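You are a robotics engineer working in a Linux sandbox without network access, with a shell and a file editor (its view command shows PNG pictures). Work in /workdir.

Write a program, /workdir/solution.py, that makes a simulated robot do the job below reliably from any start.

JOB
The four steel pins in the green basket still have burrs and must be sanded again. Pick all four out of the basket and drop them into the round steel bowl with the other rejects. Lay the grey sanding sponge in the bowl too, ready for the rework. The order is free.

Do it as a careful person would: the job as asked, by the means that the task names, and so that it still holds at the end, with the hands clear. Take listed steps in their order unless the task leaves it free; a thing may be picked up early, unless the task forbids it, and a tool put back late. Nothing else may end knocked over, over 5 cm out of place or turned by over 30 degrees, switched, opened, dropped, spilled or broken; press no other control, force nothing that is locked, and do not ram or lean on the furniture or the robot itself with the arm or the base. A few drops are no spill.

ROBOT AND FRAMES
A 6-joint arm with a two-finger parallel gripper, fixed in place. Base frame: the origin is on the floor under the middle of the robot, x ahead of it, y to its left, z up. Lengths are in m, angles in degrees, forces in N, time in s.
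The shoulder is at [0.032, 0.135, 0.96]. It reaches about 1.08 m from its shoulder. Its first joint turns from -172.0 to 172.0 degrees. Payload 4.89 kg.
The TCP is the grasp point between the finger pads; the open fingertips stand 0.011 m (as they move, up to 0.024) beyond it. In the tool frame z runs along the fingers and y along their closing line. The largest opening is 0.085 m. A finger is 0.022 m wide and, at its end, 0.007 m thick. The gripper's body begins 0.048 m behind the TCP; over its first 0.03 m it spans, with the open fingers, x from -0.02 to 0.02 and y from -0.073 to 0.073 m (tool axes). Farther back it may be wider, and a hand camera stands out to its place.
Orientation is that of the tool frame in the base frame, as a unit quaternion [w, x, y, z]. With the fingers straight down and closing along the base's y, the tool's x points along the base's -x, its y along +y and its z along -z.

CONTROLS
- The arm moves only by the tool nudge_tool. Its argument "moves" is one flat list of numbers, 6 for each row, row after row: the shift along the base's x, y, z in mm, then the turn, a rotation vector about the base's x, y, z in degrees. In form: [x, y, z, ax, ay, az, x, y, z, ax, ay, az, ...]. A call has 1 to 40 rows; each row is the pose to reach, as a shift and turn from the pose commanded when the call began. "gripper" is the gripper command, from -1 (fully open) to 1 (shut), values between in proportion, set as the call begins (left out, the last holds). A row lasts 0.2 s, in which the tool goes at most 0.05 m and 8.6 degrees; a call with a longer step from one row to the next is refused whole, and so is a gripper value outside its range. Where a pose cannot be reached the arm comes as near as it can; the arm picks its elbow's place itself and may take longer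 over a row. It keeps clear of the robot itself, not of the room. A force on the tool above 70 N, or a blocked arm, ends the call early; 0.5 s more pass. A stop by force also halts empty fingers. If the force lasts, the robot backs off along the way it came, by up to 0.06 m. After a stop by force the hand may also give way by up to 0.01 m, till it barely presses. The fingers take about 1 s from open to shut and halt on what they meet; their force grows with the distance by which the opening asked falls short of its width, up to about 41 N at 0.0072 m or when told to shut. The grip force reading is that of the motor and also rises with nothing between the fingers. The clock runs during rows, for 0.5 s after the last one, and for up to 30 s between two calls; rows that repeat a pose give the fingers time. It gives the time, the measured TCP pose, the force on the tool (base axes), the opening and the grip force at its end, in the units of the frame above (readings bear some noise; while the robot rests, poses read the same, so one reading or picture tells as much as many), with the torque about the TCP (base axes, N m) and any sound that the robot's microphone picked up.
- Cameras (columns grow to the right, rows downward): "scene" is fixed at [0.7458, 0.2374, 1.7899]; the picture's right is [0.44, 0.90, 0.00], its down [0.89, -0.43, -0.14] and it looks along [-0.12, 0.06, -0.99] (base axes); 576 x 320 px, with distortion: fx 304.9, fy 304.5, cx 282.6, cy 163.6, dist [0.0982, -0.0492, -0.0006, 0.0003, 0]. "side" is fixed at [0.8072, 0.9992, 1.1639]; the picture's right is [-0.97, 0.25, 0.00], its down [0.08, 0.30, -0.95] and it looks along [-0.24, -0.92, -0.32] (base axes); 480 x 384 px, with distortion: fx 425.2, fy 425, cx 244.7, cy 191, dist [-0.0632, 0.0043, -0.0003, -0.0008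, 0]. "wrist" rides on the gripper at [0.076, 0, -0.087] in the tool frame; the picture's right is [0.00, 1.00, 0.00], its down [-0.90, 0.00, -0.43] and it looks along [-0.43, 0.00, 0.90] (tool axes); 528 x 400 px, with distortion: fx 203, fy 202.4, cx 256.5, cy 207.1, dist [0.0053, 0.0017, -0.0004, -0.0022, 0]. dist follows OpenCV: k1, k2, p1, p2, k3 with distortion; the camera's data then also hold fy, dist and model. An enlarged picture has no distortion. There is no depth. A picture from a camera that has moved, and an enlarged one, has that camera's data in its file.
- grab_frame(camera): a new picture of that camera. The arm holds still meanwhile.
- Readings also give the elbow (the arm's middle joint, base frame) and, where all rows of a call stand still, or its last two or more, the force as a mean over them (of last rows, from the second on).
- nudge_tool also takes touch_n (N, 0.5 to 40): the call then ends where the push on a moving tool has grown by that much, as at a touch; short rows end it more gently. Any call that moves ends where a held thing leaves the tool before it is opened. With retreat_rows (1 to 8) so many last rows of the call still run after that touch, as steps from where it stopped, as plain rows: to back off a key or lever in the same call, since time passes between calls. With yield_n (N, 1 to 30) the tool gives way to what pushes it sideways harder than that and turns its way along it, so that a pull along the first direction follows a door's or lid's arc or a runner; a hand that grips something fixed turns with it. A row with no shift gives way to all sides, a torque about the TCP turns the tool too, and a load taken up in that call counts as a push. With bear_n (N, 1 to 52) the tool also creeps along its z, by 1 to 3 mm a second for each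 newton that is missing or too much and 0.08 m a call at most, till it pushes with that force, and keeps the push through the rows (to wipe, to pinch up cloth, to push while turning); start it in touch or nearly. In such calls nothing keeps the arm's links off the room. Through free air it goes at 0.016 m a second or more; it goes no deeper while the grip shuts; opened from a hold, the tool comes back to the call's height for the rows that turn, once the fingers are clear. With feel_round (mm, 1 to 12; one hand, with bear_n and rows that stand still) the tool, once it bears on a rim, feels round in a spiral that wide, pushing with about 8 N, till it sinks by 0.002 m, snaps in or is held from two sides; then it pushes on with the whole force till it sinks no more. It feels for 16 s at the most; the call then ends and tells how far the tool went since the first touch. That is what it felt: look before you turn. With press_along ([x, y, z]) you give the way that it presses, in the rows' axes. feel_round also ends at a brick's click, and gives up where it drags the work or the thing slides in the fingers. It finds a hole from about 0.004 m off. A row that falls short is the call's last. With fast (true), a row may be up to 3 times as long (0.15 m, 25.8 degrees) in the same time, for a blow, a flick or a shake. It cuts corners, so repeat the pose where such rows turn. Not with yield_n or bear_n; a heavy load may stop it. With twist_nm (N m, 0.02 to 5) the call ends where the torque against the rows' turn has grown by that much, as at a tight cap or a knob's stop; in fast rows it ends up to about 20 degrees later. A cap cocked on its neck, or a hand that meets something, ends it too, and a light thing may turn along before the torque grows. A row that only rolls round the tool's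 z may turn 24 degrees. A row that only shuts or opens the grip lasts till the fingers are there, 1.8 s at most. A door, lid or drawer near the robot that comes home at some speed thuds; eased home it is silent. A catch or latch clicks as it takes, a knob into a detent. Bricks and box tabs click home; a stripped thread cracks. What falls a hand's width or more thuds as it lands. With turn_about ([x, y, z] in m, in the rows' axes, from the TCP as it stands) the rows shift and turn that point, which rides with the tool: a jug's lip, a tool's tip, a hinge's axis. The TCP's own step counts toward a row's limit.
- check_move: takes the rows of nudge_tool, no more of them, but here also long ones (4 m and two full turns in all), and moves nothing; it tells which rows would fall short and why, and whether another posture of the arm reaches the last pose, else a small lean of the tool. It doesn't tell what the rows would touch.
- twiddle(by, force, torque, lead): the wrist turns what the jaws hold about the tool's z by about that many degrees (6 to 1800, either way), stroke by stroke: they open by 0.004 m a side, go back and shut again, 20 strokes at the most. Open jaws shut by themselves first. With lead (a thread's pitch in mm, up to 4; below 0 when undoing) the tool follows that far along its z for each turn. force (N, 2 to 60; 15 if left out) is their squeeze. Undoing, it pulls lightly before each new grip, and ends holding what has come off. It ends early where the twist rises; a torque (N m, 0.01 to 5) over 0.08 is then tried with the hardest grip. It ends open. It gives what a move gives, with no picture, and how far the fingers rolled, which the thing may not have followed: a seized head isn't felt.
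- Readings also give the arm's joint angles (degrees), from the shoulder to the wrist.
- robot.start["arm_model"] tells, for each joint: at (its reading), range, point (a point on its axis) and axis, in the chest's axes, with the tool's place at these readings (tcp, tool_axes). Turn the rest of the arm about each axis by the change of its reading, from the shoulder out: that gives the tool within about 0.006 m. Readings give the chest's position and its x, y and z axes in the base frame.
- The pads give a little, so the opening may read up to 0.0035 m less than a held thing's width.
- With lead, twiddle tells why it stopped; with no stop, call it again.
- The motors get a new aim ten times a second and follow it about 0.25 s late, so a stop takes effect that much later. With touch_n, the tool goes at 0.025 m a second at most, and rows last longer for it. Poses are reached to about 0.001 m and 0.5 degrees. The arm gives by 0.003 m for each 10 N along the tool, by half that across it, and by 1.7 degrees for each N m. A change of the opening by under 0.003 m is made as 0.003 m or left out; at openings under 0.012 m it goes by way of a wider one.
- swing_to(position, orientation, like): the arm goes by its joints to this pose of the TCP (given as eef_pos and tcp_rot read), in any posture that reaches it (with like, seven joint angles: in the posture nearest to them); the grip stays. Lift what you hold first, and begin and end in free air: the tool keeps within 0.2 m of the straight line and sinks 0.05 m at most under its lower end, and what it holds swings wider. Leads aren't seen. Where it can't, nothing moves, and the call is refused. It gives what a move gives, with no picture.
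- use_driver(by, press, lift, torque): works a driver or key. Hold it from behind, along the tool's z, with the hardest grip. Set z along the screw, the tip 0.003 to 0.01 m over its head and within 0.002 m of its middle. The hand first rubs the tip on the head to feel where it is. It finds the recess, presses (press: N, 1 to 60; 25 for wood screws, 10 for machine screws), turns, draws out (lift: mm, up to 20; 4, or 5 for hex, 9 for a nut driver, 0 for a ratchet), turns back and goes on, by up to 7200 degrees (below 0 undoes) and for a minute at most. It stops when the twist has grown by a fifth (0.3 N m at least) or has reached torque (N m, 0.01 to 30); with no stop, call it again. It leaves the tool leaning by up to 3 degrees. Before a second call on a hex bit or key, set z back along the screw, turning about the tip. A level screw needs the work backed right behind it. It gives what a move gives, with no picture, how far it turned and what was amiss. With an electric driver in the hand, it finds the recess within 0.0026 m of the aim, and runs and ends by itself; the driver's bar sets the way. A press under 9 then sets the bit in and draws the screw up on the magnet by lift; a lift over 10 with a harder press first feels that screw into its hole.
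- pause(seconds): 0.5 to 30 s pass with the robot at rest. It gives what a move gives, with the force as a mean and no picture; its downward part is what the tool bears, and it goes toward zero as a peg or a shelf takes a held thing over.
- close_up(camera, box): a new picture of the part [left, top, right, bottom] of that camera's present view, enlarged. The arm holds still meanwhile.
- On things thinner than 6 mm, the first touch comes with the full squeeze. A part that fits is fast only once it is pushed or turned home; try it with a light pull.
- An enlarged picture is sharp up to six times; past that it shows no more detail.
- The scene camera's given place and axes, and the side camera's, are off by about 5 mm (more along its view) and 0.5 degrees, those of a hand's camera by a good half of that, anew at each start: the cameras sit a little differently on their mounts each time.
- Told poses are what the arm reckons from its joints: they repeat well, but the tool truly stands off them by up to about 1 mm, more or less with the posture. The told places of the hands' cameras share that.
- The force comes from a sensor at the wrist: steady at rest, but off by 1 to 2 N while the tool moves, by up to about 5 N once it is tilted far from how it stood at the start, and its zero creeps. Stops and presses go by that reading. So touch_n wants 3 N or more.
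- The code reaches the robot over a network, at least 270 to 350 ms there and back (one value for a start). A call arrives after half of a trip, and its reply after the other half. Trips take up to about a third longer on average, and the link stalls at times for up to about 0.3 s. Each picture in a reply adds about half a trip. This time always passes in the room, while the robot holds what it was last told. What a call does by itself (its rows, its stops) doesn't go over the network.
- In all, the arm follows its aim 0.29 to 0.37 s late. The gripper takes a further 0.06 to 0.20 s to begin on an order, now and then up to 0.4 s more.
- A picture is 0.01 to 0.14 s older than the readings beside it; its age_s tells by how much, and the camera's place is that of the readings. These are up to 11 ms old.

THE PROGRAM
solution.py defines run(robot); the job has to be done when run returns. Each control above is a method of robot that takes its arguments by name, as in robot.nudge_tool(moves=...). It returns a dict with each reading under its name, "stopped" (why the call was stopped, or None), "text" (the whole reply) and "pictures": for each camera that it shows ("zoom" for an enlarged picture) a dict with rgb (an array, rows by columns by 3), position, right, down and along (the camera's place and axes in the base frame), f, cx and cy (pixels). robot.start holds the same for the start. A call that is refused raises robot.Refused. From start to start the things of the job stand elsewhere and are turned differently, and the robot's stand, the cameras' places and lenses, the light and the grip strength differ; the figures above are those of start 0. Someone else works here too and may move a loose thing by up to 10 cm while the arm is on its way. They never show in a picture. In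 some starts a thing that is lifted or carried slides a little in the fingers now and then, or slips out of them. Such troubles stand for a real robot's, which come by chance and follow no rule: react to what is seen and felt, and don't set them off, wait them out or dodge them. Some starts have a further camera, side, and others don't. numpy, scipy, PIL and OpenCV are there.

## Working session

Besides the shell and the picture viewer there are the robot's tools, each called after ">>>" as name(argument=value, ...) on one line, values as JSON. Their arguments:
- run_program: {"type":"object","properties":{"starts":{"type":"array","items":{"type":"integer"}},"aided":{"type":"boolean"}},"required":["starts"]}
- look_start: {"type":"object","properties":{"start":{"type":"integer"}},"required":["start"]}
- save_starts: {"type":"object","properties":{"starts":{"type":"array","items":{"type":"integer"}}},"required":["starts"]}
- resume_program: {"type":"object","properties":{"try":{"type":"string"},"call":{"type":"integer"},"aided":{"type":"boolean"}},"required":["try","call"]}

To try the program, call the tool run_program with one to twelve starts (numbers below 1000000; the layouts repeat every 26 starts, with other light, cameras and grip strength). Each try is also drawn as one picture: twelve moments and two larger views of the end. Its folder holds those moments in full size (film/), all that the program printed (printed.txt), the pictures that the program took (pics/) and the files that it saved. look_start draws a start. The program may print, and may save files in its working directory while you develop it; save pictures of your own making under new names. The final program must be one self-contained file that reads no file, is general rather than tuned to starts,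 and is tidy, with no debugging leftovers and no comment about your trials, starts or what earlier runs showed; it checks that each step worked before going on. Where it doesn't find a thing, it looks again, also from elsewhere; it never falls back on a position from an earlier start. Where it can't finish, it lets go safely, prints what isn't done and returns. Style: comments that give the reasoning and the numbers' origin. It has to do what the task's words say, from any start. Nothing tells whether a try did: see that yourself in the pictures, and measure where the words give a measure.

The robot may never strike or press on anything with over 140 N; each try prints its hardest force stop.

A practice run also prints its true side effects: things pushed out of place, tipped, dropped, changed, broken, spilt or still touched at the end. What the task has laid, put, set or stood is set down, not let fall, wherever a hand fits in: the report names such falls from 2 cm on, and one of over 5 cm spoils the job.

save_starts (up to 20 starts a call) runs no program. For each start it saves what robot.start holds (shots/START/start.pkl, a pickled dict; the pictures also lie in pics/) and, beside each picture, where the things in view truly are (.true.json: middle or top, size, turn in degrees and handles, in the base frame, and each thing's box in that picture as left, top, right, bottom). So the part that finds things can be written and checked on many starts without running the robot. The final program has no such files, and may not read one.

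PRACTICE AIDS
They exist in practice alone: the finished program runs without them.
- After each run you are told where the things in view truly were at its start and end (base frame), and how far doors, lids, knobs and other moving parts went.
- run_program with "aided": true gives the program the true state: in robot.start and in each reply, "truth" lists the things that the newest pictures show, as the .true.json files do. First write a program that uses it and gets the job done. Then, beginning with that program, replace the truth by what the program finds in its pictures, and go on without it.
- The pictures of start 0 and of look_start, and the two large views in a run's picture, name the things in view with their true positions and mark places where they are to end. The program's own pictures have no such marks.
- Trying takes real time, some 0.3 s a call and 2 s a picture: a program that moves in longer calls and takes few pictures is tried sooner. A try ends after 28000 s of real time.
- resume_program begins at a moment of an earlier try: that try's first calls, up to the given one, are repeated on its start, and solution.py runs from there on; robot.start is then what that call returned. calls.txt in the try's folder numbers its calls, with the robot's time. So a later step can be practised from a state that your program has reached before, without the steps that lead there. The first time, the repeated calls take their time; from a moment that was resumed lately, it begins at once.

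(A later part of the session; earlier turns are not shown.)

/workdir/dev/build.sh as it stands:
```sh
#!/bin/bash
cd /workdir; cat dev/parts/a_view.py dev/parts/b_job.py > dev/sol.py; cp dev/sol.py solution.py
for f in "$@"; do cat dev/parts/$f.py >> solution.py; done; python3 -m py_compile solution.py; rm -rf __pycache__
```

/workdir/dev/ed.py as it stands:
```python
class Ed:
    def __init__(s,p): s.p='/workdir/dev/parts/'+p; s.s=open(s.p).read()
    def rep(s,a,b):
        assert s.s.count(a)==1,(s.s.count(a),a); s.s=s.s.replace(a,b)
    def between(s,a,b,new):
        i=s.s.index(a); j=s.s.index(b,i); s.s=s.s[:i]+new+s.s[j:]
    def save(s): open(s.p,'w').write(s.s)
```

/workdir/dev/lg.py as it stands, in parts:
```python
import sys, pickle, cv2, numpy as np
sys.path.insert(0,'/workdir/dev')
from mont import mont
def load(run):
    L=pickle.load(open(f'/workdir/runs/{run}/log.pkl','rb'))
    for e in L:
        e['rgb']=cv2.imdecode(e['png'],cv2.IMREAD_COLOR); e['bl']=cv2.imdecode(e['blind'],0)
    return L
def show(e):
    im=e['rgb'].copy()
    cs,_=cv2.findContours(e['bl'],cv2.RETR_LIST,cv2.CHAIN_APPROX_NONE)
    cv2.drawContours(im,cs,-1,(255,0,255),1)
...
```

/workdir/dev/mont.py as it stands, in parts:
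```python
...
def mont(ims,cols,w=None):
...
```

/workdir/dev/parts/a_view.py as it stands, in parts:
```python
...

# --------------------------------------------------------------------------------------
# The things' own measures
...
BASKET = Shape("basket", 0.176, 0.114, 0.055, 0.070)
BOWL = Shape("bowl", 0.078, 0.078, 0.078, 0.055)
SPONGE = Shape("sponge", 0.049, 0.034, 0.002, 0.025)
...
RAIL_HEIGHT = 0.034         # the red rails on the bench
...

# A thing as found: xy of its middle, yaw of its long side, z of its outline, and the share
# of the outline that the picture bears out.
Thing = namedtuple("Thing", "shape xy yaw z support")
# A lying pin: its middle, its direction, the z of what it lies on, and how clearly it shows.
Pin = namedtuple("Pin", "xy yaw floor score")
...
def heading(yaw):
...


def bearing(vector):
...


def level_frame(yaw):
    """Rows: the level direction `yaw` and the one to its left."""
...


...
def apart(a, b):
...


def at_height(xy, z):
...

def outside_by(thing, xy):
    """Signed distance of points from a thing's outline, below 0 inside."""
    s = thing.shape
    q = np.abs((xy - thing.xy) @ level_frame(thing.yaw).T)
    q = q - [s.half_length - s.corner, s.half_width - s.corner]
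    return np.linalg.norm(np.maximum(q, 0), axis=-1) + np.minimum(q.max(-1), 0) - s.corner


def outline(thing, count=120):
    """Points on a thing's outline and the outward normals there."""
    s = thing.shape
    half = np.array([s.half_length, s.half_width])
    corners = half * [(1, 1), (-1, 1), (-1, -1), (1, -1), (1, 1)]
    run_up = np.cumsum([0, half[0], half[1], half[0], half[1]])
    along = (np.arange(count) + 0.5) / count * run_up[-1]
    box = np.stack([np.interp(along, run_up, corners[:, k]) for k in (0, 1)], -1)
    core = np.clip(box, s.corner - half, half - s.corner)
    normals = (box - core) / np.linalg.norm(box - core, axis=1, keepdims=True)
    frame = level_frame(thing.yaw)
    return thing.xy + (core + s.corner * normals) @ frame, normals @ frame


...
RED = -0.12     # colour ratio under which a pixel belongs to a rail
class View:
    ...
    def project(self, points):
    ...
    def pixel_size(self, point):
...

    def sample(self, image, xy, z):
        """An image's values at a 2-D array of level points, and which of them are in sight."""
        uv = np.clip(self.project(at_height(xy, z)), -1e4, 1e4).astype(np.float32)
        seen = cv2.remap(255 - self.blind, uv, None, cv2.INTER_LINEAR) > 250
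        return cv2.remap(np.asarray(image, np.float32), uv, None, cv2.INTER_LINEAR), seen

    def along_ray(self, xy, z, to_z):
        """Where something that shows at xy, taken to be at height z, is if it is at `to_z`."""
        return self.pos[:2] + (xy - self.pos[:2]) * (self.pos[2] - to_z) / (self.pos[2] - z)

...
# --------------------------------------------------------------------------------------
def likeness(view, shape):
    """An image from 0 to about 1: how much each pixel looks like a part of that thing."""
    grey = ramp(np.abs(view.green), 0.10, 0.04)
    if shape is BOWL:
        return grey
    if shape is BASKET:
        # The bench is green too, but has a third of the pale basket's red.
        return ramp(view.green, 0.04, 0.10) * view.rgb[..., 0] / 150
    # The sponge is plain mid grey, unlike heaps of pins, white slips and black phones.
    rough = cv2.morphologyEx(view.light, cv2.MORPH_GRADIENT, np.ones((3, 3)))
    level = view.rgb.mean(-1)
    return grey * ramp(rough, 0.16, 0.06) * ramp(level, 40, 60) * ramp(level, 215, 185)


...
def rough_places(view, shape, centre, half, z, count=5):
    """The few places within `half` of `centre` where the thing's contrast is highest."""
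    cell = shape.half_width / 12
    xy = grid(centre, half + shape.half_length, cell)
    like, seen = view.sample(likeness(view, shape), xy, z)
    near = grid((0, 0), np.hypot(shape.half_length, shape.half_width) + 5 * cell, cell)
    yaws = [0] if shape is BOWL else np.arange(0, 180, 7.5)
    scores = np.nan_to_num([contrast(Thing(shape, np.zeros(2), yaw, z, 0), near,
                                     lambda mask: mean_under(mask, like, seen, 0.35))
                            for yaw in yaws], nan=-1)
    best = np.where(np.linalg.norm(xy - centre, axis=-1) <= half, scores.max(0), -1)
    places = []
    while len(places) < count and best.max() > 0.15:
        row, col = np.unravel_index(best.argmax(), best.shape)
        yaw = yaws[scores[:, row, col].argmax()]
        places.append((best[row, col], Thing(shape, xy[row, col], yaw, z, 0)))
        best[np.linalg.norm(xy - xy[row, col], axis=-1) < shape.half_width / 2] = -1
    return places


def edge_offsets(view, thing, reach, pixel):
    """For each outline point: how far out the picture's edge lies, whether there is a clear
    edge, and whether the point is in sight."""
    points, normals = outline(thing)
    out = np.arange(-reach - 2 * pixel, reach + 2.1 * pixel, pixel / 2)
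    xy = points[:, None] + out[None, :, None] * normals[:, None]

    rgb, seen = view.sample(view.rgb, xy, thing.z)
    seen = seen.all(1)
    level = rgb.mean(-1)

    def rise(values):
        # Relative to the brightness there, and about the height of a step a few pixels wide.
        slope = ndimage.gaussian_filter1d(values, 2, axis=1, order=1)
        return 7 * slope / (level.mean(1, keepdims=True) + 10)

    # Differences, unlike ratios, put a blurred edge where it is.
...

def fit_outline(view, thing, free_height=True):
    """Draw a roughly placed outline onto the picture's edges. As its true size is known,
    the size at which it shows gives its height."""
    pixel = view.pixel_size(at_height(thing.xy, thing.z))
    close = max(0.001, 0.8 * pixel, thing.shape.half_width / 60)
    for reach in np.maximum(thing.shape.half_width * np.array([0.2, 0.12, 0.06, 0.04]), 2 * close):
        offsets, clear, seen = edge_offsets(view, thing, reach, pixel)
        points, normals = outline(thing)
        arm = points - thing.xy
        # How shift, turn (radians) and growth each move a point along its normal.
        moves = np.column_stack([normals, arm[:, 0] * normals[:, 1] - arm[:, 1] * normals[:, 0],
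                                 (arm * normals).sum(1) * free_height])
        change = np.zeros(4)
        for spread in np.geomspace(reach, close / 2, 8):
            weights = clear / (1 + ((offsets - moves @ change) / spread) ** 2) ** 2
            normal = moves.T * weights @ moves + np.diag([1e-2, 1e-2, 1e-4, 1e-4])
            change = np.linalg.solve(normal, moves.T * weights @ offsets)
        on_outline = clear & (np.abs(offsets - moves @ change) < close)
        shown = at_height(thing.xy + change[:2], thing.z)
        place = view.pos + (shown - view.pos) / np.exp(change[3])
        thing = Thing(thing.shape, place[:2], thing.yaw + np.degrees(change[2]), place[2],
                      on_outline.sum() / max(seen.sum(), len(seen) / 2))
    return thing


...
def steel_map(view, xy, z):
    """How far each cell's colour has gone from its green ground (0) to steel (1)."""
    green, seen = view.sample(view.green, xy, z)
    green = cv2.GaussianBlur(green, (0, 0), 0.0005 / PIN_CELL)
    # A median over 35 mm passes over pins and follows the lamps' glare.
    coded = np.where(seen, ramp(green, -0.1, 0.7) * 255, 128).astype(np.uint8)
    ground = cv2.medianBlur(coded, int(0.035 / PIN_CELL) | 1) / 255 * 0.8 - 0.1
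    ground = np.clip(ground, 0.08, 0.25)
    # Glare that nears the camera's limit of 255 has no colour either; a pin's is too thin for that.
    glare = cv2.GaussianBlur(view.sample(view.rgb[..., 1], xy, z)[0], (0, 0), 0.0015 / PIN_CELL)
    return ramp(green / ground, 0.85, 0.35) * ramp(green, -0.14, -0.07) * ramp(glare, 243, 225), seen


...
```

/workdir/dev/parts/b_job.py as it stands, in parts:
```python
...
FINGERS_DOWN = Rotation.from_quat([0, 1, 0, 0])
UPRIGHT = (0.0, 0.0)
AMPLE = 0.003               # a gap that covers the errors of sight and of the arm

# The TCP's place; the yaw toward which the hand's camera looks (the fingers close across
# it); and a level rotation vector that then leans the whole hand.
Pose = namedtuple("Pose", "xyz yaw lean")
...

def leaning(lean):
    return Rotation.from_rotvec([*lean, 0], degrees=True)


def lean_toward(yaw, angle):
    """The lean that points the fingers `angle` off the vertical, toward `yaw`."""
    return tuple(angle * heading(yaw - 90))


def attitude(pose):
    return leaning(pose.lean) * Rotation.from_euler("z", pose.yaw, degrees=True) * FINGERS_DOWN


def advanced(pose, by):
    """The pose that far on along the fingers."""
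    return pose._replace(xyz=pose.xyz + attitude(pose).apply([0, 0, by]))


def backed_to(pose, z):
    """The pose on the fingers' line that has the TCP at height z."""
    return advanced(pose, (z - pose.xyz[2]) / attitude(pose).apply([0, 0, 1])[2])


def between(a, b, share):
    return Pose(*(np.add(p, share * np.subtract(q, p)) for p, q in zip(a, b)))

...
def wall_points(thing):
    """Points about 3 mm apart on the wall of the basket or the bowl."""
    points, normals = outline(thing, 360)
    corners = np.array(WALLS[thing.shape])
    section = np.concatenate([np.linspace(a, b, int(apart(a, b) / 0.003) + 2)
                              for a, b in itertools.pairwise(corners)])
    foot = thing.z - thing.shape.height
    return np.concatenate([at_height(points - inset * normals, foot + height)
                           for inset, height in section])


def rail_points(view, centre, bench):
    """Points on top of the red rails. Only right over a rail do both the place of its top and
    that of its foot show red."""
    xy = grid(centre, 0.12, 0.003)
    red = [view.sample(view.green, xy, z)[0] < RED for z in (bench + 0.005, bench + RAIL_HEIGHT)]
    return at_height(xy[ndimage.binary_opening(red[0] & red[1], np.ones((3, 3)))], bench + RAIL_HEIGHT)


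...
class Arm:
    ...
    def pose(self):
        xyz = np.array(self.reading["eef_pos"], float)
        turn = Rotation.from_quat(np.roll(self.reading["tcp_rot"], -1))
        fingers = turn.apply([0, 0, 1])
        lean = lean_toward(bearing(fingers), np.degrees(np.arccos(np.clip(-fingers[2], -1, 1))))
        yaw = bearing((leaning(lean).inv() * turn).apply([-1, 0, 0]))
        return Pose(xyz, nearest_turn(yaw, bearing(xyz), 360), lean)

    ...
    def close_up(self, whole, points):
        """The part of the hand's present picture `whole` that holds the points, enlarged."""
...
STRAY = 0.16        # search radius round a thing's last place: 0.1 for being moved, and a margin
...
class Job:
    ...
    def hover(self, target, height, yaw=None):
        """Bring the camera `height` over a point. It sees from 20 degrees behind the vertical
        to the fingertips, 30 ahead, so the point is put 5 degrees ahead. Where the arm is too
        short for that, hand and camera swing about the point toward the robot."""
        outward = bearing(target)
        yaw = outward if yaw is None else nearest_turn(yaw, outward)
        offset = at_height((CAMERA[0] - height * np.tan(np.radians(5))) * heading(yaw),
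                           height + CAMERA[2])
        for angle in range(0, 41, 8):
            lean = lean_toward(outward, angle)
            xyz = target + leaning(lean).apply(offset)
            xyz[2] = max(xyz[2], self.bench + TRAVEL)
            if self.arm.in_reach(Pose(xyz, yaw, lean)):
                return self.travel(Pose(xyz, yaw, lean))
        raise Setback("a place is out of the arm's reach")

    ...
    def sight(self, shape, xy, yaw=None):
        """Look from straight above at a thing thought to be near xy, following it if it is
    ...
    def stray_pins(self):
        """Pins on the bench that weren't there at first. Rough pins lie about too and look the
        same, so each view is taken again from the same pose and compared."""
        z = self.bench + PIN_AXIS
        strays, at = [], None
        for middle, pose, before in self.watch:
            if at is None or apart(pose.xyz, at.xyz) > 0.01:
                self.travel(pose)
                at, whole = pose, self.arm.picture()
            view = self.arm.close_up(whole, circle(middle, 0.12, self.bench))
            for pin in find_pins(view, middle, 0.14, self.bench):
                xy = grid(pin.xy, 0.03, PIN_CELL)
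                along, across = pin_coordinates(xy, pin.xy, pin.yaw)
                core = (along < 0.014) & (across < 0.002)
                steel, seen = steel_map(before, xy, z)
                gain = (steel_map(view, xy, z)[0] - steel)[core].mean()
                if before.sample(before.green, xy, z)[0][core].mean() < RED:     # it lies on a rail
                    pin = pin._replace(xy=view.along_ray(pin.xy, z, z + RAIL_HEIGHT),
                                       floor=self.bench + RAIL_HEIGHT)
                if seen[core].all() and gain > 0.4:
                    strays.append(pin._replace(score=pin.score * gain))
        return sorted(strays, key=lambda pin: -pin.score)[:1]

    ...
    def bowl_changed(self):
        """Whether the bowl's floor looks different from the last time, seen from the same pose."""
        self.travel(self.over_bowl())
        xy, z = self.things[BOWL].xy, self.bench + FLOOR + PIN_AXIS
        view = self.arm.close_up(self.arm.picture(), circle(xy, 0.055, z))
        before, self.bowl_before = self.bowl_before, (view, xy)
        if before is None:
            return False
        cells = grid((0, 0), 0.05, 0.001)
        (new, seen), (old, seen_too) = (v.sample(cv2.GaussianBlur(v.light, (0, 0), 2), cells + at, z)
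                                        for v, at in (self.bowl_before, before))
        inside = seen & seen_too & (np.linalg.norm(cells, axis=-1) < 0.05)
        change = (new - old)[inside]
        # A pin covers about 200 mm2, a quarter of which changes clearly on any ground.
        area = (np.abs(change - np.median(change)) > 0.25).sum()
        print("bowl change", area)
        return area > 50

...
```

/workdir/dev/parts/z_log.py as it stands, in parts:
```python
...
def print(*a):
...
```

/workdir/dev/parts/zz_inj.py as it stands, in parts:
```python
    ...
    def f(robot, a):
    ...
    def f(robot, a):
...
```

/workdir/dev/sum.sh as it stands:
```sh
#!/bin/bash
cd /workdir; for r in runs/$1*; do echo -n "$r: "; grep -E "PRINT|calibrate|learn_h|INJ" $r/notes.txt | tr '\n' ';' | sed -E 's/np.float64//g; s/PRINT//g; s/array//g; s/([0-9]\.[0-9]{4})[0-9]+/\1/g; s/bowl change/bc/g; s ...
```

```bash
cd /workdir; f(){ grep -v "best_grasp False" $1 | sed 's/np.float64//g; s/array//g' | cut -c1-150; }; f runs/013_start8/notes.txt | grep -A100 "INJ drop" | grep -E "find|grasp|PRINT|touch" | head -24; echo;  f runs/013_start4/notes.txt | grep -A330 "INJ drop" | grep -E -B1 "best_grasp|PRINT|gripper': [01]\.[04]" | grep -v "^--" | sed -n '22,70p'; python3 dev/lg.py 013_start8 | tail -c 400;  python3 dev/lg.py 013_start4 | cut -c 400-900
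```

```text
PRINT sponge: injected
   find ('sponge', None)
   find ('sponge', (([0.8132, 0.2422]), 74, (0.845), (0.61)))
   find ('sponge', (([0.8066, 0.198 ]), 164, (0.7971), (0.68)))
   find ('sponge', (([0.8095, 0.2162]), 164, (0.7988), (0.69)))
   find ('bowl', (([0.7596, 0.2792]), 0, (0.8345), (0.6)))
PRINT sponge 0.08032287162957441 -0.0334891426663565 0.7
   best_grasp ((-0.0077), 0.0035, ([0.8287, 0.2107, 0.808 ]), -16, ([ 0., -0.]), 0.085)
   find ('sponge', (([0.8132, 0.221 ]), 74, (0.8109), (0.51)))
197 298.8 21 {'touch_n': 5} [0.8294, 0.2096, 0.8201] [1.3, -0.4, 2.4] 0.0864 0.9 stopped in row 19: the force on the tool changed by as much as was as
PRINT sponge: a finger met something beside the sponge
   find ('sponge', (([0.7658, 0.2458]), 98, (0.8056), (0.63)))
   find ('sponge', None)
   find ('sponge', (([0.6477, 0.2271]), 135, (0.8073), (0.51)))
   find ('sponge', (([0.5352, 0.3278]), 135, (0.8058), (0.56)))
   find ('sponge', None)
   find ('sponge', (([0.7455, 0.2372]), 93, (0.8076), (0.7)))
   find ('sponge', None)
   find ('sponge', (([ 1.0499, -0.0336]), 135, (0.8388), (0.75)))
   find ('sponge', (([ 0.9769, -0.1044]), 135, (0.8078), (0.51)))
   find ('sponge', (([ 0.9147, -0.0572]), 135, (0.8049), (0.51)))
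   find ('sponge', None)
   find ('sponge', (([0.7459, 0.2378]), 93, (0.8102), (0.69)))
   find ('sponge', None)

   find_pins [0.7075 0.3418]-144/0.99 [0.7345 0.316 ]180/0.52 [0.6876 0.3043]-153/0.52 [0.7045 0.2981]113/0.38 [0.7117 0.3003]96/0.38 [0.719  0.3016]8
   best_grasp ((-0.001), (0.004), ([0.7056, 0.3445, 0.8037]), -54, ([-12.1153,  -8.8442]), 0.044)
184 270.6 4 {} [0.7049, 0.3443, 0.8063] [0.5, 0.9, 1.6] 0.0439 0.0  []
185 272.1 1 {'gripper': 0.42352941176470593} [0.7055, 0.3457, 0.8095] [0.9, 3.0, 6.6] 0.0267 4.8  []
186 274.9 1 {'gripper': -0.0352941176470587} [0.7058, 0.346, 0.8101] [1.0, 0.0, 1.1] 0.0439 0.0  []
PRINT pin: the fingers didn't close on one pin
   find_pins [0.7052 0.3382]-143/0.97 [0.7357 0.3174]180/0.51 [0.6844 0.3033]-150/0.51 [0.7055 0.2987]113/0.37 [0.72   0.3022]90/0.35 [0.7142 0.3012]9
   best_grasp ((-0.0039), (0.004), ([0.7032, 0.3409, 0.8037]), -53, ([-11.9041,  -9.1265]), 0.044)
228 329.4 4 {} [0.7034, 0.341, 0.8063] [0.7, 0.9, 1.2] 0.0439 0.0  []
229 331.6 1 {'gripper': 0.42352941176470593} [0.7038, 0.3421, 0.8098] [2.4, 3.5, 5.9] 0.0264 4.2  []
230 334.1 1 {'gripper': -0.0352941176470587} [0.7038, 0.3423, 0.8108] [0.4, 0.5, 1.6] 0.0439 0.1  []
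PRINT pin: the fingers didn't close on one pin
   find_pins [0.7051 0.338 ]-141/0.98 [0.6842 0.3034]-151/0.51 [0.7359 0.3173]179/0.50 [0.7043 0.2984]113/0.36 [0.7105 0.3004]105/0.35 [0.7213 0.3026]
   best_grasp ((-0.0047), (0.004), ([0.7031, 0.3406, 0.8037]), -51, ([-11.6943,  -9.3938]), 0.044)
272 389.1 4 {} [0.7033, 0.3409, 0.8064] [0.1, 0.5, 1.4] 0.0439 0.1  []
273 390.6 1 {'gripper': 0.42352941176470593} [0.704, 0.3422, 0.8097] [1.4, 2.3, 5.6] 0.0267 5.0  []
274 393.4 1 {'gripper': -0.0352941176470587} [0.7036, 0.3424, 0.8102] [0.5, 1.1, 1.1] 0.0439 0.1  []
PRINT pin: the fingers didn't close on one pin
   find_pins [0.7032 0.3361]-140/0.96 [0.7459 0.3175]174/0.53 [0.6842 0.3038]-150/0.53 [0.7087 0.3142]-164/0.52 [0.7031 0.2984]113/0.36 [0.7128 0.3014
   best_grasp ((-0.0063), (0.005), ([0.6981, 0.3423, 0.8016]), -50, ([-0., -0.]), 0.044)
316 447.6 4 {} [0.6982, 0.3426, 0.8043] [0.7, -0.2, 0.5] 0.0439 0.0  []
317 450.0 1 {'gripper': 0.42352941176470593} [0.6982, 0.3426, 0.8045] [0.8, -0.3, 1.1] 0.032 21.1  []
322 460.6 6 {} [0.725, 0.2441, 0.8993] [-0.1, 0.6, 0.2] 0.0439 0.0  []
PRINT bowl change 948
PRINT pin: it slipped out of the fingers
   find_pins [0.7109 0.232 ]151/0.70 [0.6858 0.2355]108/0.41 [0.7171 0.2385]107/0.36 [0.7275 0.242 ]120/0.36 [0.7026 0.2545]75/0.36 [0.7392 0.2434]73/
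PRINT pin: the pin is no longer where it was seen
   find_pins [0.7109 0.2319]151/0.71 [0.6852 0.2358]108/0.41 [0.7271 0.2409]126/0.38 [0.7027 0.2542]75/0.36 [0.7392 0.2435]73/0.35 n=5
PRINT pin: the pin is no longer where it was seen
   find_pins [0.711  0.2319]151/0.69 [0.6861 0.2354]109/0.41 [0.7026 0.2545]76/0.35 [0.7182 0.2385]105/0.34 [0.7288 0.2426]114/0.33 n=5
PRINT pin: the pin is no longer where it was seen
   find_pins [0.7109 0.232 ]150/0.71 [0.6857 0.2349]109/0.43 [0.727  0.2409]126/0.36 [0.7027 0.2544]75/0.36 [0.7392 0.2435]73/0.34 n=5
PRINT pin: the pin is no longer where it was seen
   find_pins [0.7109 0.2319]151/0.70 [0.6853 0.2349]113/0.42 [0.7026 0.2543]76/0.36 [0.7275 0.2419]120/0.36 [0.7393 0.2432]73/0.33 n=5
PRINT pin: the pin is no longer where it was seen
   find_pins [0.7105 0.2315]150/0.63 [0.6864 0.2353]108/0.35 [0.7329 0.2309]-160/0.34 [0.7022 0.2535]75/0.31 [0.7305 0.2427]105/0.30 n=5
PRINT pin: the pin is no longer where it was seen
   find_pins [0.7108 0.2321]151/0.71 [0.6849 0.2346]114/0.43 [0.727  0.2411]126/0.38 [0.7028 0.2541]75/0.37 [0.7348 0.2442]90/0.35 n=5
PRINT pin: the pin is no longer where it was seen
107, 108, 118, 123, 124, 128, 129, 133, 134, 144, 149, 150, 154, 155, 159, 160, 161, 166, 178, 183, 186, 189, 190, 191, 192, 196, 201, 204, 207, 210, 213, 218, 225, 230, 234, 239, 243, 246, 249, 252, 256, 259, 262, 265, 269, 273, 276, 280, 284, 287, 290, 293, 296, 301, 302, 303, 304, 309, 312, 315, 318, 323, 324, 325, 326, 331, 334, 337, 340, 345, 346, 347, 348, 352, 355, 358, 361, 366, 367, 368]
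 209, 212, 213, 234, 235, 237, 238, 239, 240, 241, 243, 244, 245, 246, 247, 249, 250, 251, 252, 253, 256, 257, 278, 279, 281, 282, 283, 284, 285, 287, 288, 289, 290, 291, 293, 294, 295, 296, 297, 300, 301, 323, 324, 327, 328, 330, 331, 332, 333, 334, 336, 337, 338, 339, 340, 342, 343, 344, 345, 346, 349, 350, 353, 354, 356, 357, 358, 359, 360, 362, 363, 364, 365, 366, 368, 369, 370, 371, 372, 375, 376, 379, 380, 382, 383, 384, 385, 386, 388, 389, 390, 391, 392, 394, 395, 396, 397, 398, 401, 402, 
```

```bash
cd /workdir; python3 dev/lg.py 013_start8 178 183 189 190 196 201; cp /tmp/m.png /tmp/m1.png; python3 dev/lg.py 013_start4 212 213 324; grep -A6 "^317 " runs/013_start4/notes.txt | cut -c1-170
```

```text
317 450.0 1 {'gripper': 0.42352941176470593} [0.6982, 0.3426, 0.8045] [0.8, -0.3, 1.1] 0.032 21.1  []
318 452.4 7 {} [0.6983, 0.3427, 0.8988] [0.9, 0.1, 0.9] 0.032 21.2  []
319 454.7 12 {} [0.7161, 0.2771, 0.8995] [0.8, 0.5, 1.2] 0.0231 0.1 stopped in row 8: the held thing left the tool; the commanded pose is  []
321 458.5 1 {'gripper': -0.0352941176470587} [0.7162, 0.2772, 0.8994] [0.8, 0.8, 1.7] 0.0439 0.1  []
322 460.6 6 {} [0.725, 0.2441, 0.8993] [-0.1, 0.6, 0.2] 0.0439 0.0  []
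PRINT bowl change 948
PRINT pin: it slipped out of the fingers
```

View /tmp/m1.png

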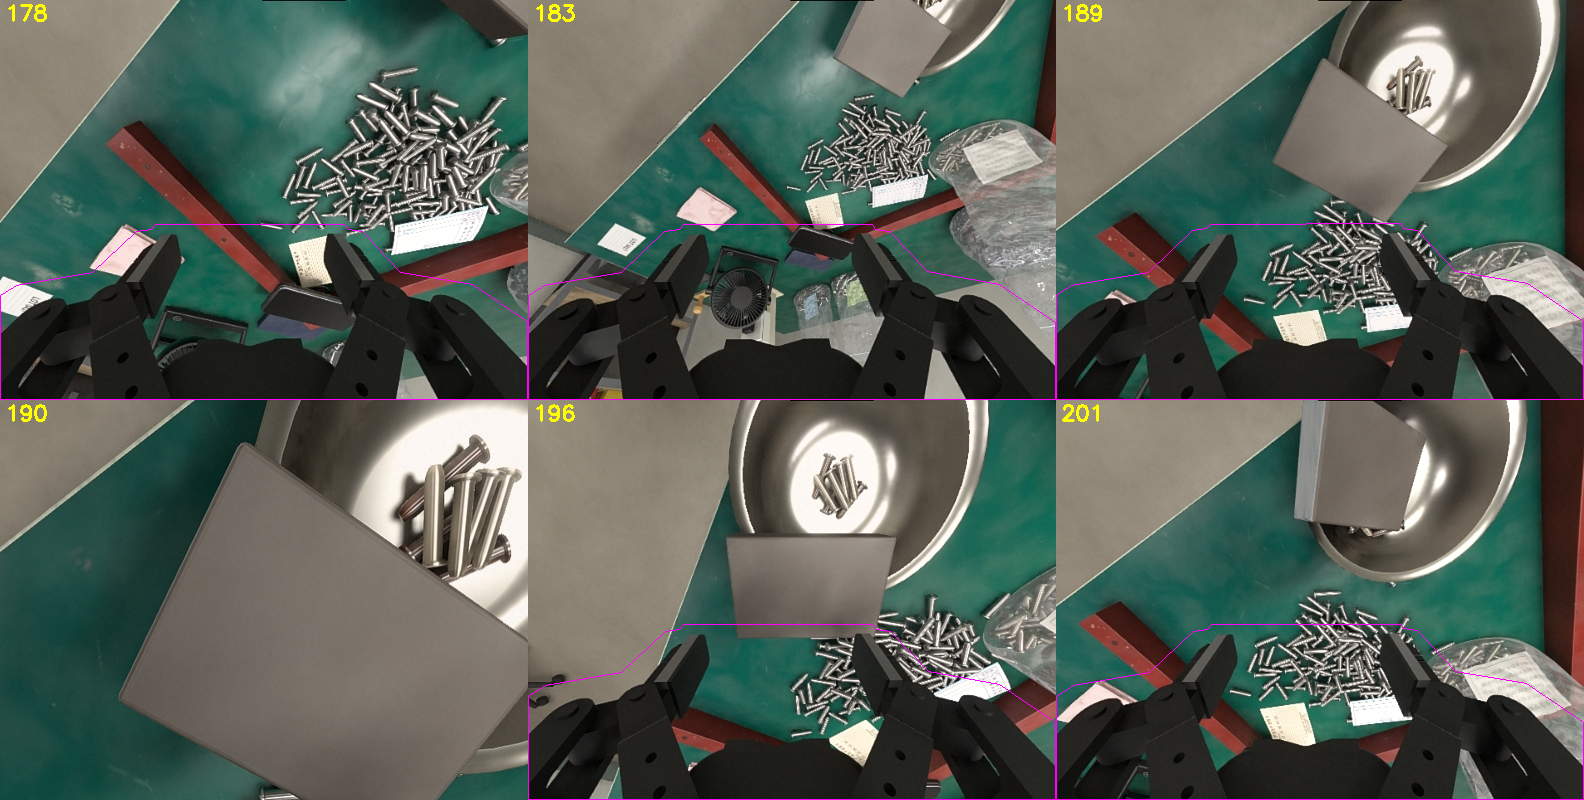

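View /tmp/m.png

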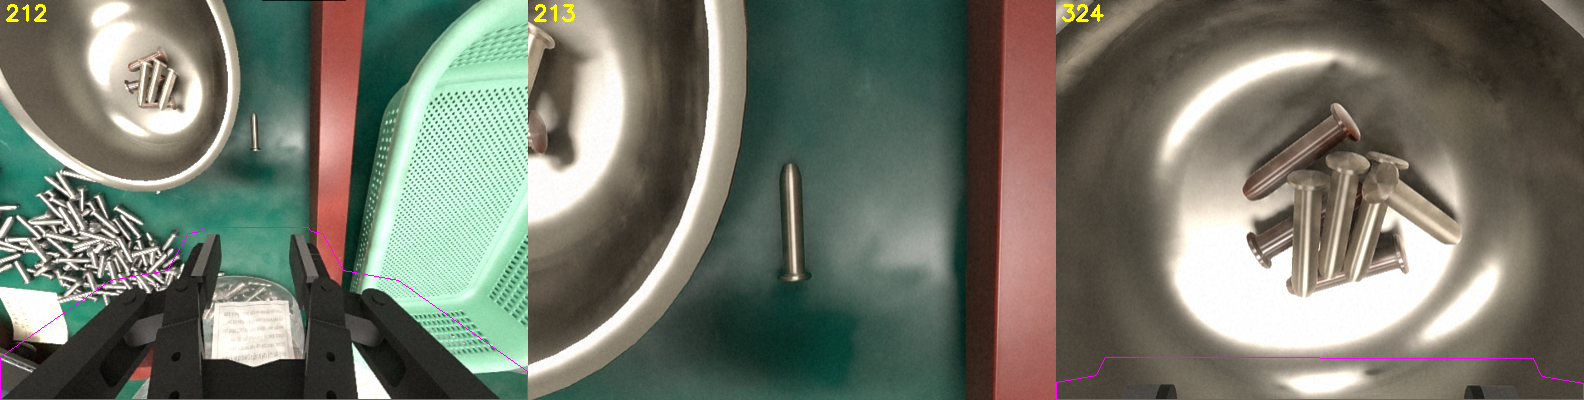

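```bash
cd /workdir; cp dev/parts/a_view.py dev/a_view_v1.py; cp dev/parts/b_job.py dev/b_job_v1.py; python3 - <<'EOF'
import sys; sys.path.insert(0,'dev')
from ed import Ed
e=Ed('a_view.py')
e.between("# A thing as found:","# A lying pin:",'''UPRIGHT = (0.0, 0.0)        # a lean is a level rotation vector, applied after the yaw

# A thing as found: xy and z of its outline's middle, yaw of its long side, the share of the
# outline that the picture bears out, and its lean.
Thing = namedtuple("Thing", "shape xy yaw z support lean", defaults=(0.0, UPRIGHT))
''')
e.rep('''def outside_by(thing, xy):''','''def lean_toward(yaw, angle):
    """The lean that swings straight down by `angle` toward `yaw`."""
    return tuple(angle * heading(yaw - 90))


def turned(yaw, lean):
    return Rotation.from_rotvec([*lean, 0], degrees=True) * Rotation.from_euler("z", yaw, degrees=True)


def yaw_and_lean(turn):
    down = turn.apply([0, 0, -1])
    lean = lean_toward(bearing(down), np.degrees(np.arccos(np.clip(-down[2], -1, 1))))
    return bearing((turned(0, lean).inv() * turn).apply([1, 0, 0])), lean


def on_top(thing, local):
    """Base frame points from points along and across a thing, in the plane of its outline."""
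    return at_height(thing.xy, thing.z) + local @ turned(thing.yaw, thing.lean).as_matrix().T[:2]


def outside_by(thing, xy):''')
e.rep('''    """Signed distance of points from a thing's outline, below 0 inside."""''','''    """Signed distance of points from a level thing's outline, below 0 inside."""''')
e.rep('''def outline(thing, count=120):
    """Points on a thing's outline and the outward normals there."""
    s = thing.shape
''','''def outline(s, count=120):
    """Points on a shape's outline and the outward normals there, along and across it."""
''')
e.rep('''    frame = level_frame(thing.yaw)
    return thing.xy + (core + s.corner * normals) @ frame, normals @ frame''','''    return core + s.corner * normals, normals''')
e.between("    def sample(self","    def along_ray",'''    def sample(self, image, points):
        """An image's values at a 2-D array of points, and which of them are in sight."""
        uv = np.clip(self.project(points), -1e4, 1e4).astype(np.float32)
        seen = cv2.remap(255 - self.blind, uv, None, cv2.INTER_LINEAR) > 250
        return cv2.remap(np.asarray(image, np.float32), uv, None, cv2.INTER_LINEAR), seen

''')
e.rep("like, seen = view.sample(likeness(view, shape), xy, z)","like, seen = view.sample(likeness(view, shape), at_height(xy, z))")
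e.rep("Thing(shape, np.zeros(2), yaw, z, 0)","Thing(shape, np.zeros(2), yaw, z)")
e.rep("Thing(shape, xy[row, col], yaw, z, 0)","Thing(shape, xy[row, col], yaw, z)")
e.between("    points, normals = outline(thing)\n    out =","    seen = seen.all(1)",'''    points, normals = outline(thing.shape)
    out = np.arange(-reach - 2 * pixel, reach + 2.1 * pixel, pixel / 2)
    rgb, seen = view.sample(view.rgb, on_top(thing, points[:, None] + out[:, None] * normals[:, None]))
''')
e.between("def fit_outline(","# ------",'''def fit_outline(view, thing, free_height=True, free_lean=False):
    """Draw a roughly placed outline onto the picture's edges. As its true size is known, the
    size at which it shows gives its height, and its perspective gives its lean."""
    pixel = view.pixel_size(at_height(thing.xy, thing.z))
    close = max(0.001, 0.8 * pixel, thing.shape.half_width / 60)
    local, normals = outline(thing.shape)
    free = np.array([True, True, free_height, free_lean, free_lean, True])
    for reach in np.maximum(thing.shape.half_width * np.array([0.2, 0.12, 0.06, 0.04]), 2 * close):
        offsets, clear, seen = edge_offsets(view, thing, reach, pixel)
        turn, middle = turned(thing.yaw, thing.lean), at_height(thing.xy, thing.z)
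        points, out, up = on_top(thing, local), turn.apply(at_height(normals, 0)), turn.apply([0, 0, 1])
        # A point that rises seems to move along its ray. From that follows how far each shift
        # and turn (radians) of the thing seems to move each point outward.
        rays = points - view.pos
        seems = out - np.outer((rays * out).sum(1) / (rays @ up), up)
        moves = np.hstack([seems, np.cross(points - middle, seems)]) * free
        change = np.zeros(6)
        for spread in np.geomspace(reach, close / 2, 8):
            weights = clear / (1 + ((offsets - moves @ change) / spread) ** 2) ** 2
            normal = moves.T * weights @ moves + np.diag([1e-3] * 3 + [1e-4] * 3)
            change = np.linalg.solve(normal, moves.T * weights @ offsets)
        on_outline = clear & (np.abs(offsets - moves @ change) < close)
        yaw, lean = yaw_and_lean(Rotation.from_rotvec(change[3:]) * turn)
        thing = Thing(thing.shape, thing.xy + change[:2], yaw, thing.z + change[2],
                      on_outline.sum() / max(seen.sum(), len(seen) / 2), lean)
    return thing


def plain_share(view, thing):
    """The share of a thing's inside that looks as it should."""
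    local = outline(thing.shape)[0] * np.sqrt(np.linspace(0, 0.7, 20))[:, None, None]
    like, seen = view.sample(likeness(view, thing.shape), on_top(thing, local))
    return float((like[seen] > 0.3).mean()) if seen.any() else 0.0


def find(view, shape, centre, half, z):
    """The thing of that shape within `half` of `centre`, its outline about at height z; or None."""
    found = []
    for score, place in rough_places(view, shape, np.asarray(centre), half, z):
        thing = fit_outline(view, place)
        if (thing.support > LEAST_SUPPORT[shape] and plain_share(view, thing) > 0.75
                and abs(thing.z - z) < 0.12 * (view.pos[2] - z)):
            found.append((score * thing.support, thing))
    return max(found, key=lambda f: f[0])[1] if found else None


def find_fallen_sponge(view, centre, half, z):
    """The sponge at any lean, as it may lie after a fall onto the bowl's rim or a heap; or None.
    The fit only draws in from about 20 degrees off, so it is begun from several leans."""
    leans = [UPRIGHT] + [lean_toward(yaw, 30) for yaw in range(0, 360, 60)]
    fits = []
    for (_, place), turn, lean in itertools.product(
            rough_places(view, SPONGE, centre, half, z + 0.03, 8), (0, 90), leans):
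        thing = place._replace(yaw=place.yaw + turn, lean=lean)
        for _ in range(3):
            thing = fit_outline(view, thing, free_lean=True)
            if thing.support < 0.3 or not -0.015 < thing.z - z < 0.08:
                break
        else:
            fits.append((thing.support * plain_share(view, thing), thing))
    score, thing = max(fits, key=lambda f: f[0], default=(0, None))
    return thing if score > LEAST_SUPPORT[SPONGE] else None


''')
e.rep('''def likeness(view, shape):''','''# Part of the bowl's rim may show against the grey floor and so have no clear edge. That floor
# is as plain as the sponge, and a corner of it between bench and bowl has up to three edges.
LEAST_SUPPORT = {BASKET: 0.5, BOWL: 0.5, SPONGE: 0.8}


def likeness(view, shape):''')
e.rep("green, seen = view.sample(view.green, xy, z)","points = at_height(xy, z)\n    green, seen = view.sample(view.green, points)")
e.rep("view.sample(view.rgb[..., 1], xy, z)[0]","view.sample(view.rgb[..., 1], points)[0]")
e.save()

e=Ed('b_job.py')
e.rep("UPRIGHT = (0.0, 0.0)\n","")
e.between("def leaning(lean):","def advanced(",'''def attitude(pose):
    return turned(pose.yaw, pose.lean) * FINGERS_DOWN


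''')
e.rep("# it); and a level rotation vector that then leans the whole hand.","# it); and the hand's lean.")
e.between("        turn = Rotation.from_quat(np.roll","        return Pose(xyz, nearest_turn",'''        turn = Rotation.from_quat(np.roll(self.reading["tcp_rot"], -1))
        yaw, lean = yaw_and_lean(turn * FINGERS_DOWN.inv())
''')
e.rep("leaning(lean).apply(offset)","turned(0, lean).apply(offset)")
e.rep("    points, normals = outline(thing, 360)\n","    points, normals = outline(thing.shape, 360)\n")
e.between("    foot = thing.z - thing.shape.height","def rail_points",'''    return np.concatenate([on_top(thing, points - inset * normals) + (0, 0, height - thing.shape.height)
                           for inset, height in section])


''')
e.rep("    red = [view.sample(view.green, xy, z)[0] < RED for z in (bench + 0.005, bench + RAIL_HEIGHT)]","    red = [view.sample(view.green, at_height(xy, bench + up))[0] < RED for up in (0.005, RAIL_HEIGHT)]")
e.rep('''        points, normals = outline(thing)
        view = self.arm.close_up(whole, at_height(points + 0.012 * normals, thing.z))''','''        points, normals = outline(shape)
        view = self.arm.close_up(whole, on_top(thing, points + 0.012 * normals))''')
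e.rep("v.sample(cv2.GaussianBlur(v.light, (0, 0), 2), cells + at, z)","v.sample(cv2.GaussianBlur(v.light, (0, 0), 2), at_height(cells + at, z))")
e.rep("before.sample(before.green, xy, z)","before.sample(before.green, at_height(xy, z))")
e.save()
EOF
dev/build.sh; cat dev/t4.py; cat > /tmp/t.py <<'EOF'
import sys,time; sys.path.insert(0,'/workdir/dev')
from lg import *; import sol; from sol import *
L=load('013_start8'); ims=[]
for e in L:
    if e['n'] in (178,183,189,190,196,201,207,210,213,234,239,243):
        v=view(e); t0=time.time()
        c=np.array([0.8,0.24])
        t=find_fallen_sponge(v,c,0.16,0.8055); l=find(v,SPONGE,c,0.16,0.8055)
        print(e['n'],t and (t.xy.round(3),round(t.yaw),round(t.z,3),round(t.support,2),np.round(t.lean)),l and l.support,round(time.time()-t0,1))
        im=show(e)
        if t: cv2.polylines(im,[v.project(on_top(t,outline(SPONGE)[0])).astype(np.int32)],True,(255,255,0))
        ims.append(cv2.resize(im,(396,300)))
cv2.imwrite('/tmp/m.png',mont(ims,4)[:,:,::-1])
EOF
python3 /tmp/t.py
```

```text
import sys,pickle,json,glob,time; sys.path.insert(0,'dev'); sys.path.insert(0,'dev/parts')
from a_view import *; import a_view as A; from mont import mont
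np.set_printoptions(precision=2,suppress=True,linewidth=170)
res={}
for sd in sorted(glob.glob('shots/*')):
    d=pickle.load(open(f'{sd}/start.pkl','rb'))
    t=json.load(open(f'{sd}/pics/000_scene.true.json'))['things']
    b=np.array([x for x in t if x['name']=='steel bowl'][0]['centre'][:2])-[.725,.173]
    pic=d['pictures']['scene']; v=View(pic,colour_cast(pic))
    for sh,tr in ((BASKET,(.655,.493)),(BOWL,(.725,.173)),(SPONGE,(.903,.023))):
        c=[(sc,fit_outline(v,p)) for sc,p in rough_places(v,sh,np.array([.6,.3]),.7,.78+sh.height)]
        good=[x for x in c if apart(x[1].xy,b+tr)<.04]; bad=[x for x in c if apart(x[1].xy,b+tr)>=.04 and plain_share(v,x[1])>.75 and abs(x[1].z-.78-sh.height)<.11]
        if not good: print(sd,sh.name,'NONE'); continue
        sc,g=max(good,key=lambda x:x[1].support*x[0]); bs,bb=max(bad,key=lambda x:x[1].support*x[0],default=(0,g._replace(support=0)))
        res.setdefault(sh.name,[]).append([apart(g.xy,b+tr)*1000,(g.z-sh.height-.78)*1000,sc,g.support,plain_share(v,g),bs,bb.support,bs*bb.support,bs*bb.support/sc/g.support])
        if bs*bb.support/sc/g.support>.7: print(sd,sh.name,'rival',bb.xy-b,bs,bb.support,sc,g.support)
print('err z score support plain badscore badsup badprod ratio')
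for k,v in res.items(): print(k,len(v)); print(np.percentile(v,[0,50,100],axis=0))
178 None None 0.3
183 (array([0.81 , 0.232]), 74, np.float64(0.855), np.float64(0.88), array([12., -6.])) None 1.6
189 (array([0.811, 0.235]), 74, np.float64(0.86), np.float64(0.95), array([-1., -1.])) None 1.8
190 (array([0.811, 0.235]), 74, np.float64(0.862), np.float64(0.94), array([-1., -1.])) None 1.8
196 (array([0.81 , 0.241]), 74, np.float64(0.872), np.float64(0.84), array([-18.,   5.])) None 1.6
201 (array([0.764, 0.245]), 97, np.float64(0.844), np.float64(0.84), array([-27.,  -5.])) None 1.8
207 (array([0.763, 0.244]), 98, np.float64(0.844), np.float64(0.84), array([-25.,  -3.])) None 1.6
210 None None 1.5
213 None None 1.4
234 None None 0.3
239 None None 1.6
243 (array([0.759, 0.255]), 96, np.float64(0.845), np.float64(0.97), array([-35.,  -1.])) None 1.8
```

View /tmp/m.png

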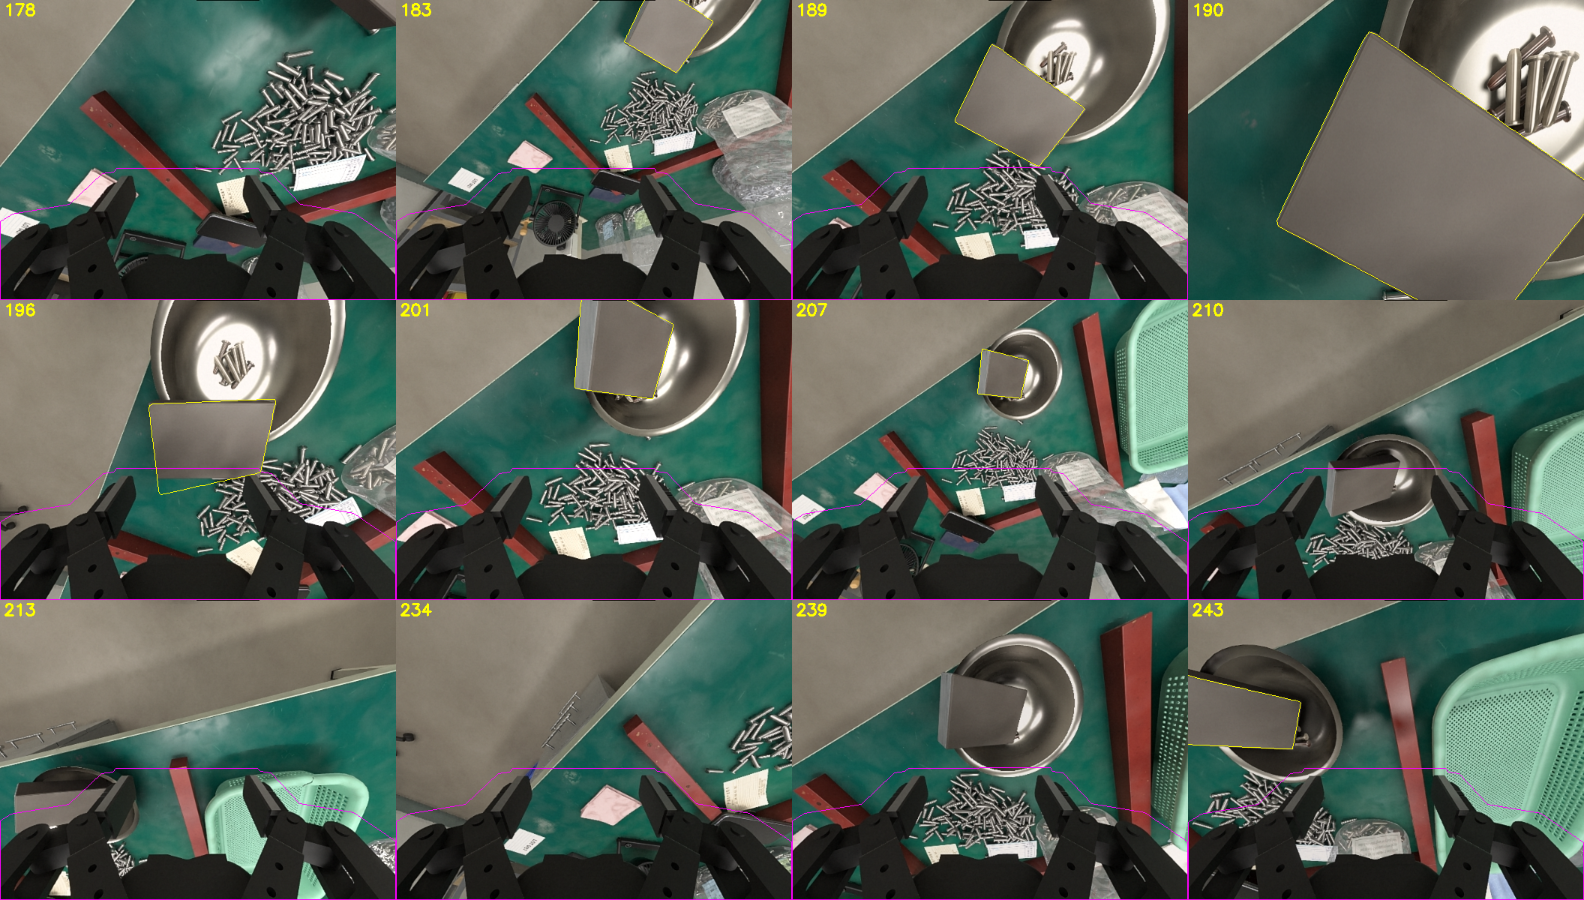

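```bash
cd /workdir; python3 dev/t4.py; cat > /tmp/t.py <<'EOF'
import sys,time,glob,re,os; sys.path.insert(0,'/workdir/dev')
from lg import *; import sol; from sol import *
np.set_printoptions(precision=3,suppress=True,linewidth=170)
sol.LEAST_SUPPORT[SPONGE]=0.3
L=load('013_start8')
for e in L:
    if e['n'] in (178,210,213,218,225,230,234,239,246,249,252,256):
        v=view(e); c=v.pos[:2] if e['n'] not in (239,210,213) else np.array([.76,.25])
        t=find_fallen_sponge(v,c,0.16,0.8055)
        print(e['n'],t and (t.xy,round(t.yaw),round(t.z,3),round(t.support,2),round(plain_share(v,t),2),np.round(t.lean)))
sol.LEAST_SUPPORT[SPONGE]=0.8
R={0:[],1:[]}
for r in sorted(glob.glob('/workdir/runs/01[01]*')):
    t=open(r+'/notes.txt').read(); L=load(os.path.basename(r))
    m=re.search(r'calibrate.*float64\(([\d.]+)\), array\(\[([\d. ]+),([\d. ]+)\]',t); bowl=np.array([float(m[2]),float(m[3])])
    for k,(xy,z) in enumerate([(bowl+(.178,-.15),.805),(bowl,.826)]):
        for i,e in enumerate(L[-8:]):
            if e['pic'].get('dist') is None or not np.any(e['pic']['dist']):
                v=view(e)
                if apart(v.pos,xy)<0.06 and v.pos[2]>1.0:
                    w=find(view(L[i-9]),SPONGE,xy,STRAY,.805)
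                    if w is None: print('none',r,e['n']); continue
                    a=fit_outline(v,w); b=fit_outline(v,w,free_lean=True)
                    R[k].append([w.support,a.support,b.support,apart(a.xy,xy)*1000,apart(b.xy,xy)*1000,a.z,b.z,np.hypot(*b.lean)])
for k in R: print(len(R[k])); print(np.percentile(R[k],[0,50,100],axis=0))
EOF
python3 /tmp/t.py
```

```text
shots/31 bowl rival [-0.01  0.56] 0.82003766 0.8 0.84685606 0.85
shots/4 bowl rival [0.06 0.42] 0.7519597 0.6333333333333333 0.82681274 0.8083333333333333
shots/6 sponge rival [1.31 0.14] 0.9358506 0.8636363636363636 0.9958904 1.0
err z score support plain badscore badsup badprod ratio
basket 40
[[  2.51 -16.65   0.58   0.76   1.     0.     0.     0.     0.  ]
 [  6.88  -2.65   0.67   0.9    1.     0.43   0.49   0.22   0.36]
 [ 13.41  11.91   0.82   0.96   1.     0.73   0.63   0.34   0.56]]
bowl 40
[[  0.06 -18.23   0.73   0.76   1.     0.44   0.3    0.13   0.2 ]
 [  7.04  -1.11   0.83   0.83   1.     0.54   0.45   0.24   0.34]
 [ 15.49  19.18   0.99   1.     1.     0.82   0.8    0.66   0.91]]
sponge 40
[[  1.   -27.83   0.96   0.97   0.99   0.     0.     0.     0.  ]
 [  7.69   0.57   0.99   1.     1.     0.66   0.53   0.37   0.37]
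 [ 20.09  26.83   1.     1.     1.     0.94   0.86   0.81   0.81]]
178 (array([0.883, 0.032]), 133, np.float64(0.879), np.float64(0.62), 1.0, array([-3., 26.]))
210 (array([0.582, 0.249]), -141, np.float64(0.866), np.float64(0.39), 0.99, array([-24.,  -7.]))
213 (array([0.8 , 0.23]), 125, np.float64(0.83), np.float64(0.75), 1.0, array([ 13., -24.]))
218 (array([0.763, 0.248]), 97, np.float64(0.842), np.float64(0.79), 0.98, array([-29.,  -4.]))
225 (array([ 0.97 , -0.095]), 134, np.float64(0.861), np.float64(0.62), 1.0, array([-26., -16.]))
230 (array([ 0.908, -0.073]), 129, np.float64(0.854), np.float64(0.61), 0.91, array([-13., -10.]))
234 (array([ 0.854, -0.01 ]), 135, np.float64(0.836), np.float64(0.64), 0.99, array([-19.,  20.]))
239 (array([0.763, 0.248]), 97, np.float64(0.842), np.float64(0.79), 0.98, array([-29.,  -4.]))
246 (array([0.508, 0.343]), 136, np.float64(0.871), np.float64(0.6), 1.0, array([3., 2.]))
249 (array([ 0.716, -0.083]), 49, np.float64(0.822), np.float64(0.55), 0.98, array([ 21., -10.]))
252 (array([ 0.899, -0.095]), 44, np.float64(0.817), np.float64(0.76), 0.89, array([-21.,  21.]))
256 (array([ 0.843, -0.037]), 135, np.float64(0.878), np.float64(0.7), 0.99, array([-17.,  17.]))
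20
[[0.917 0.742 0.967 0.046 0.046 0.805 0.805 0.212]
 [1.    1.    1.    0.272 0.346 0.806 0.806 0.841]
 [1.    1.    1.    0.645 2.298 0.807 0.808 5.472]]
20
[[0.975 0.992 0.992 0.144 0.176 0.825 0.824 0.182]
 [1.    1.    1.    0.614 0.457 0.826 0.826 1.108]
 [1.    1.    1.    1.254 1.029 0.827 0.827 2.998]]
```

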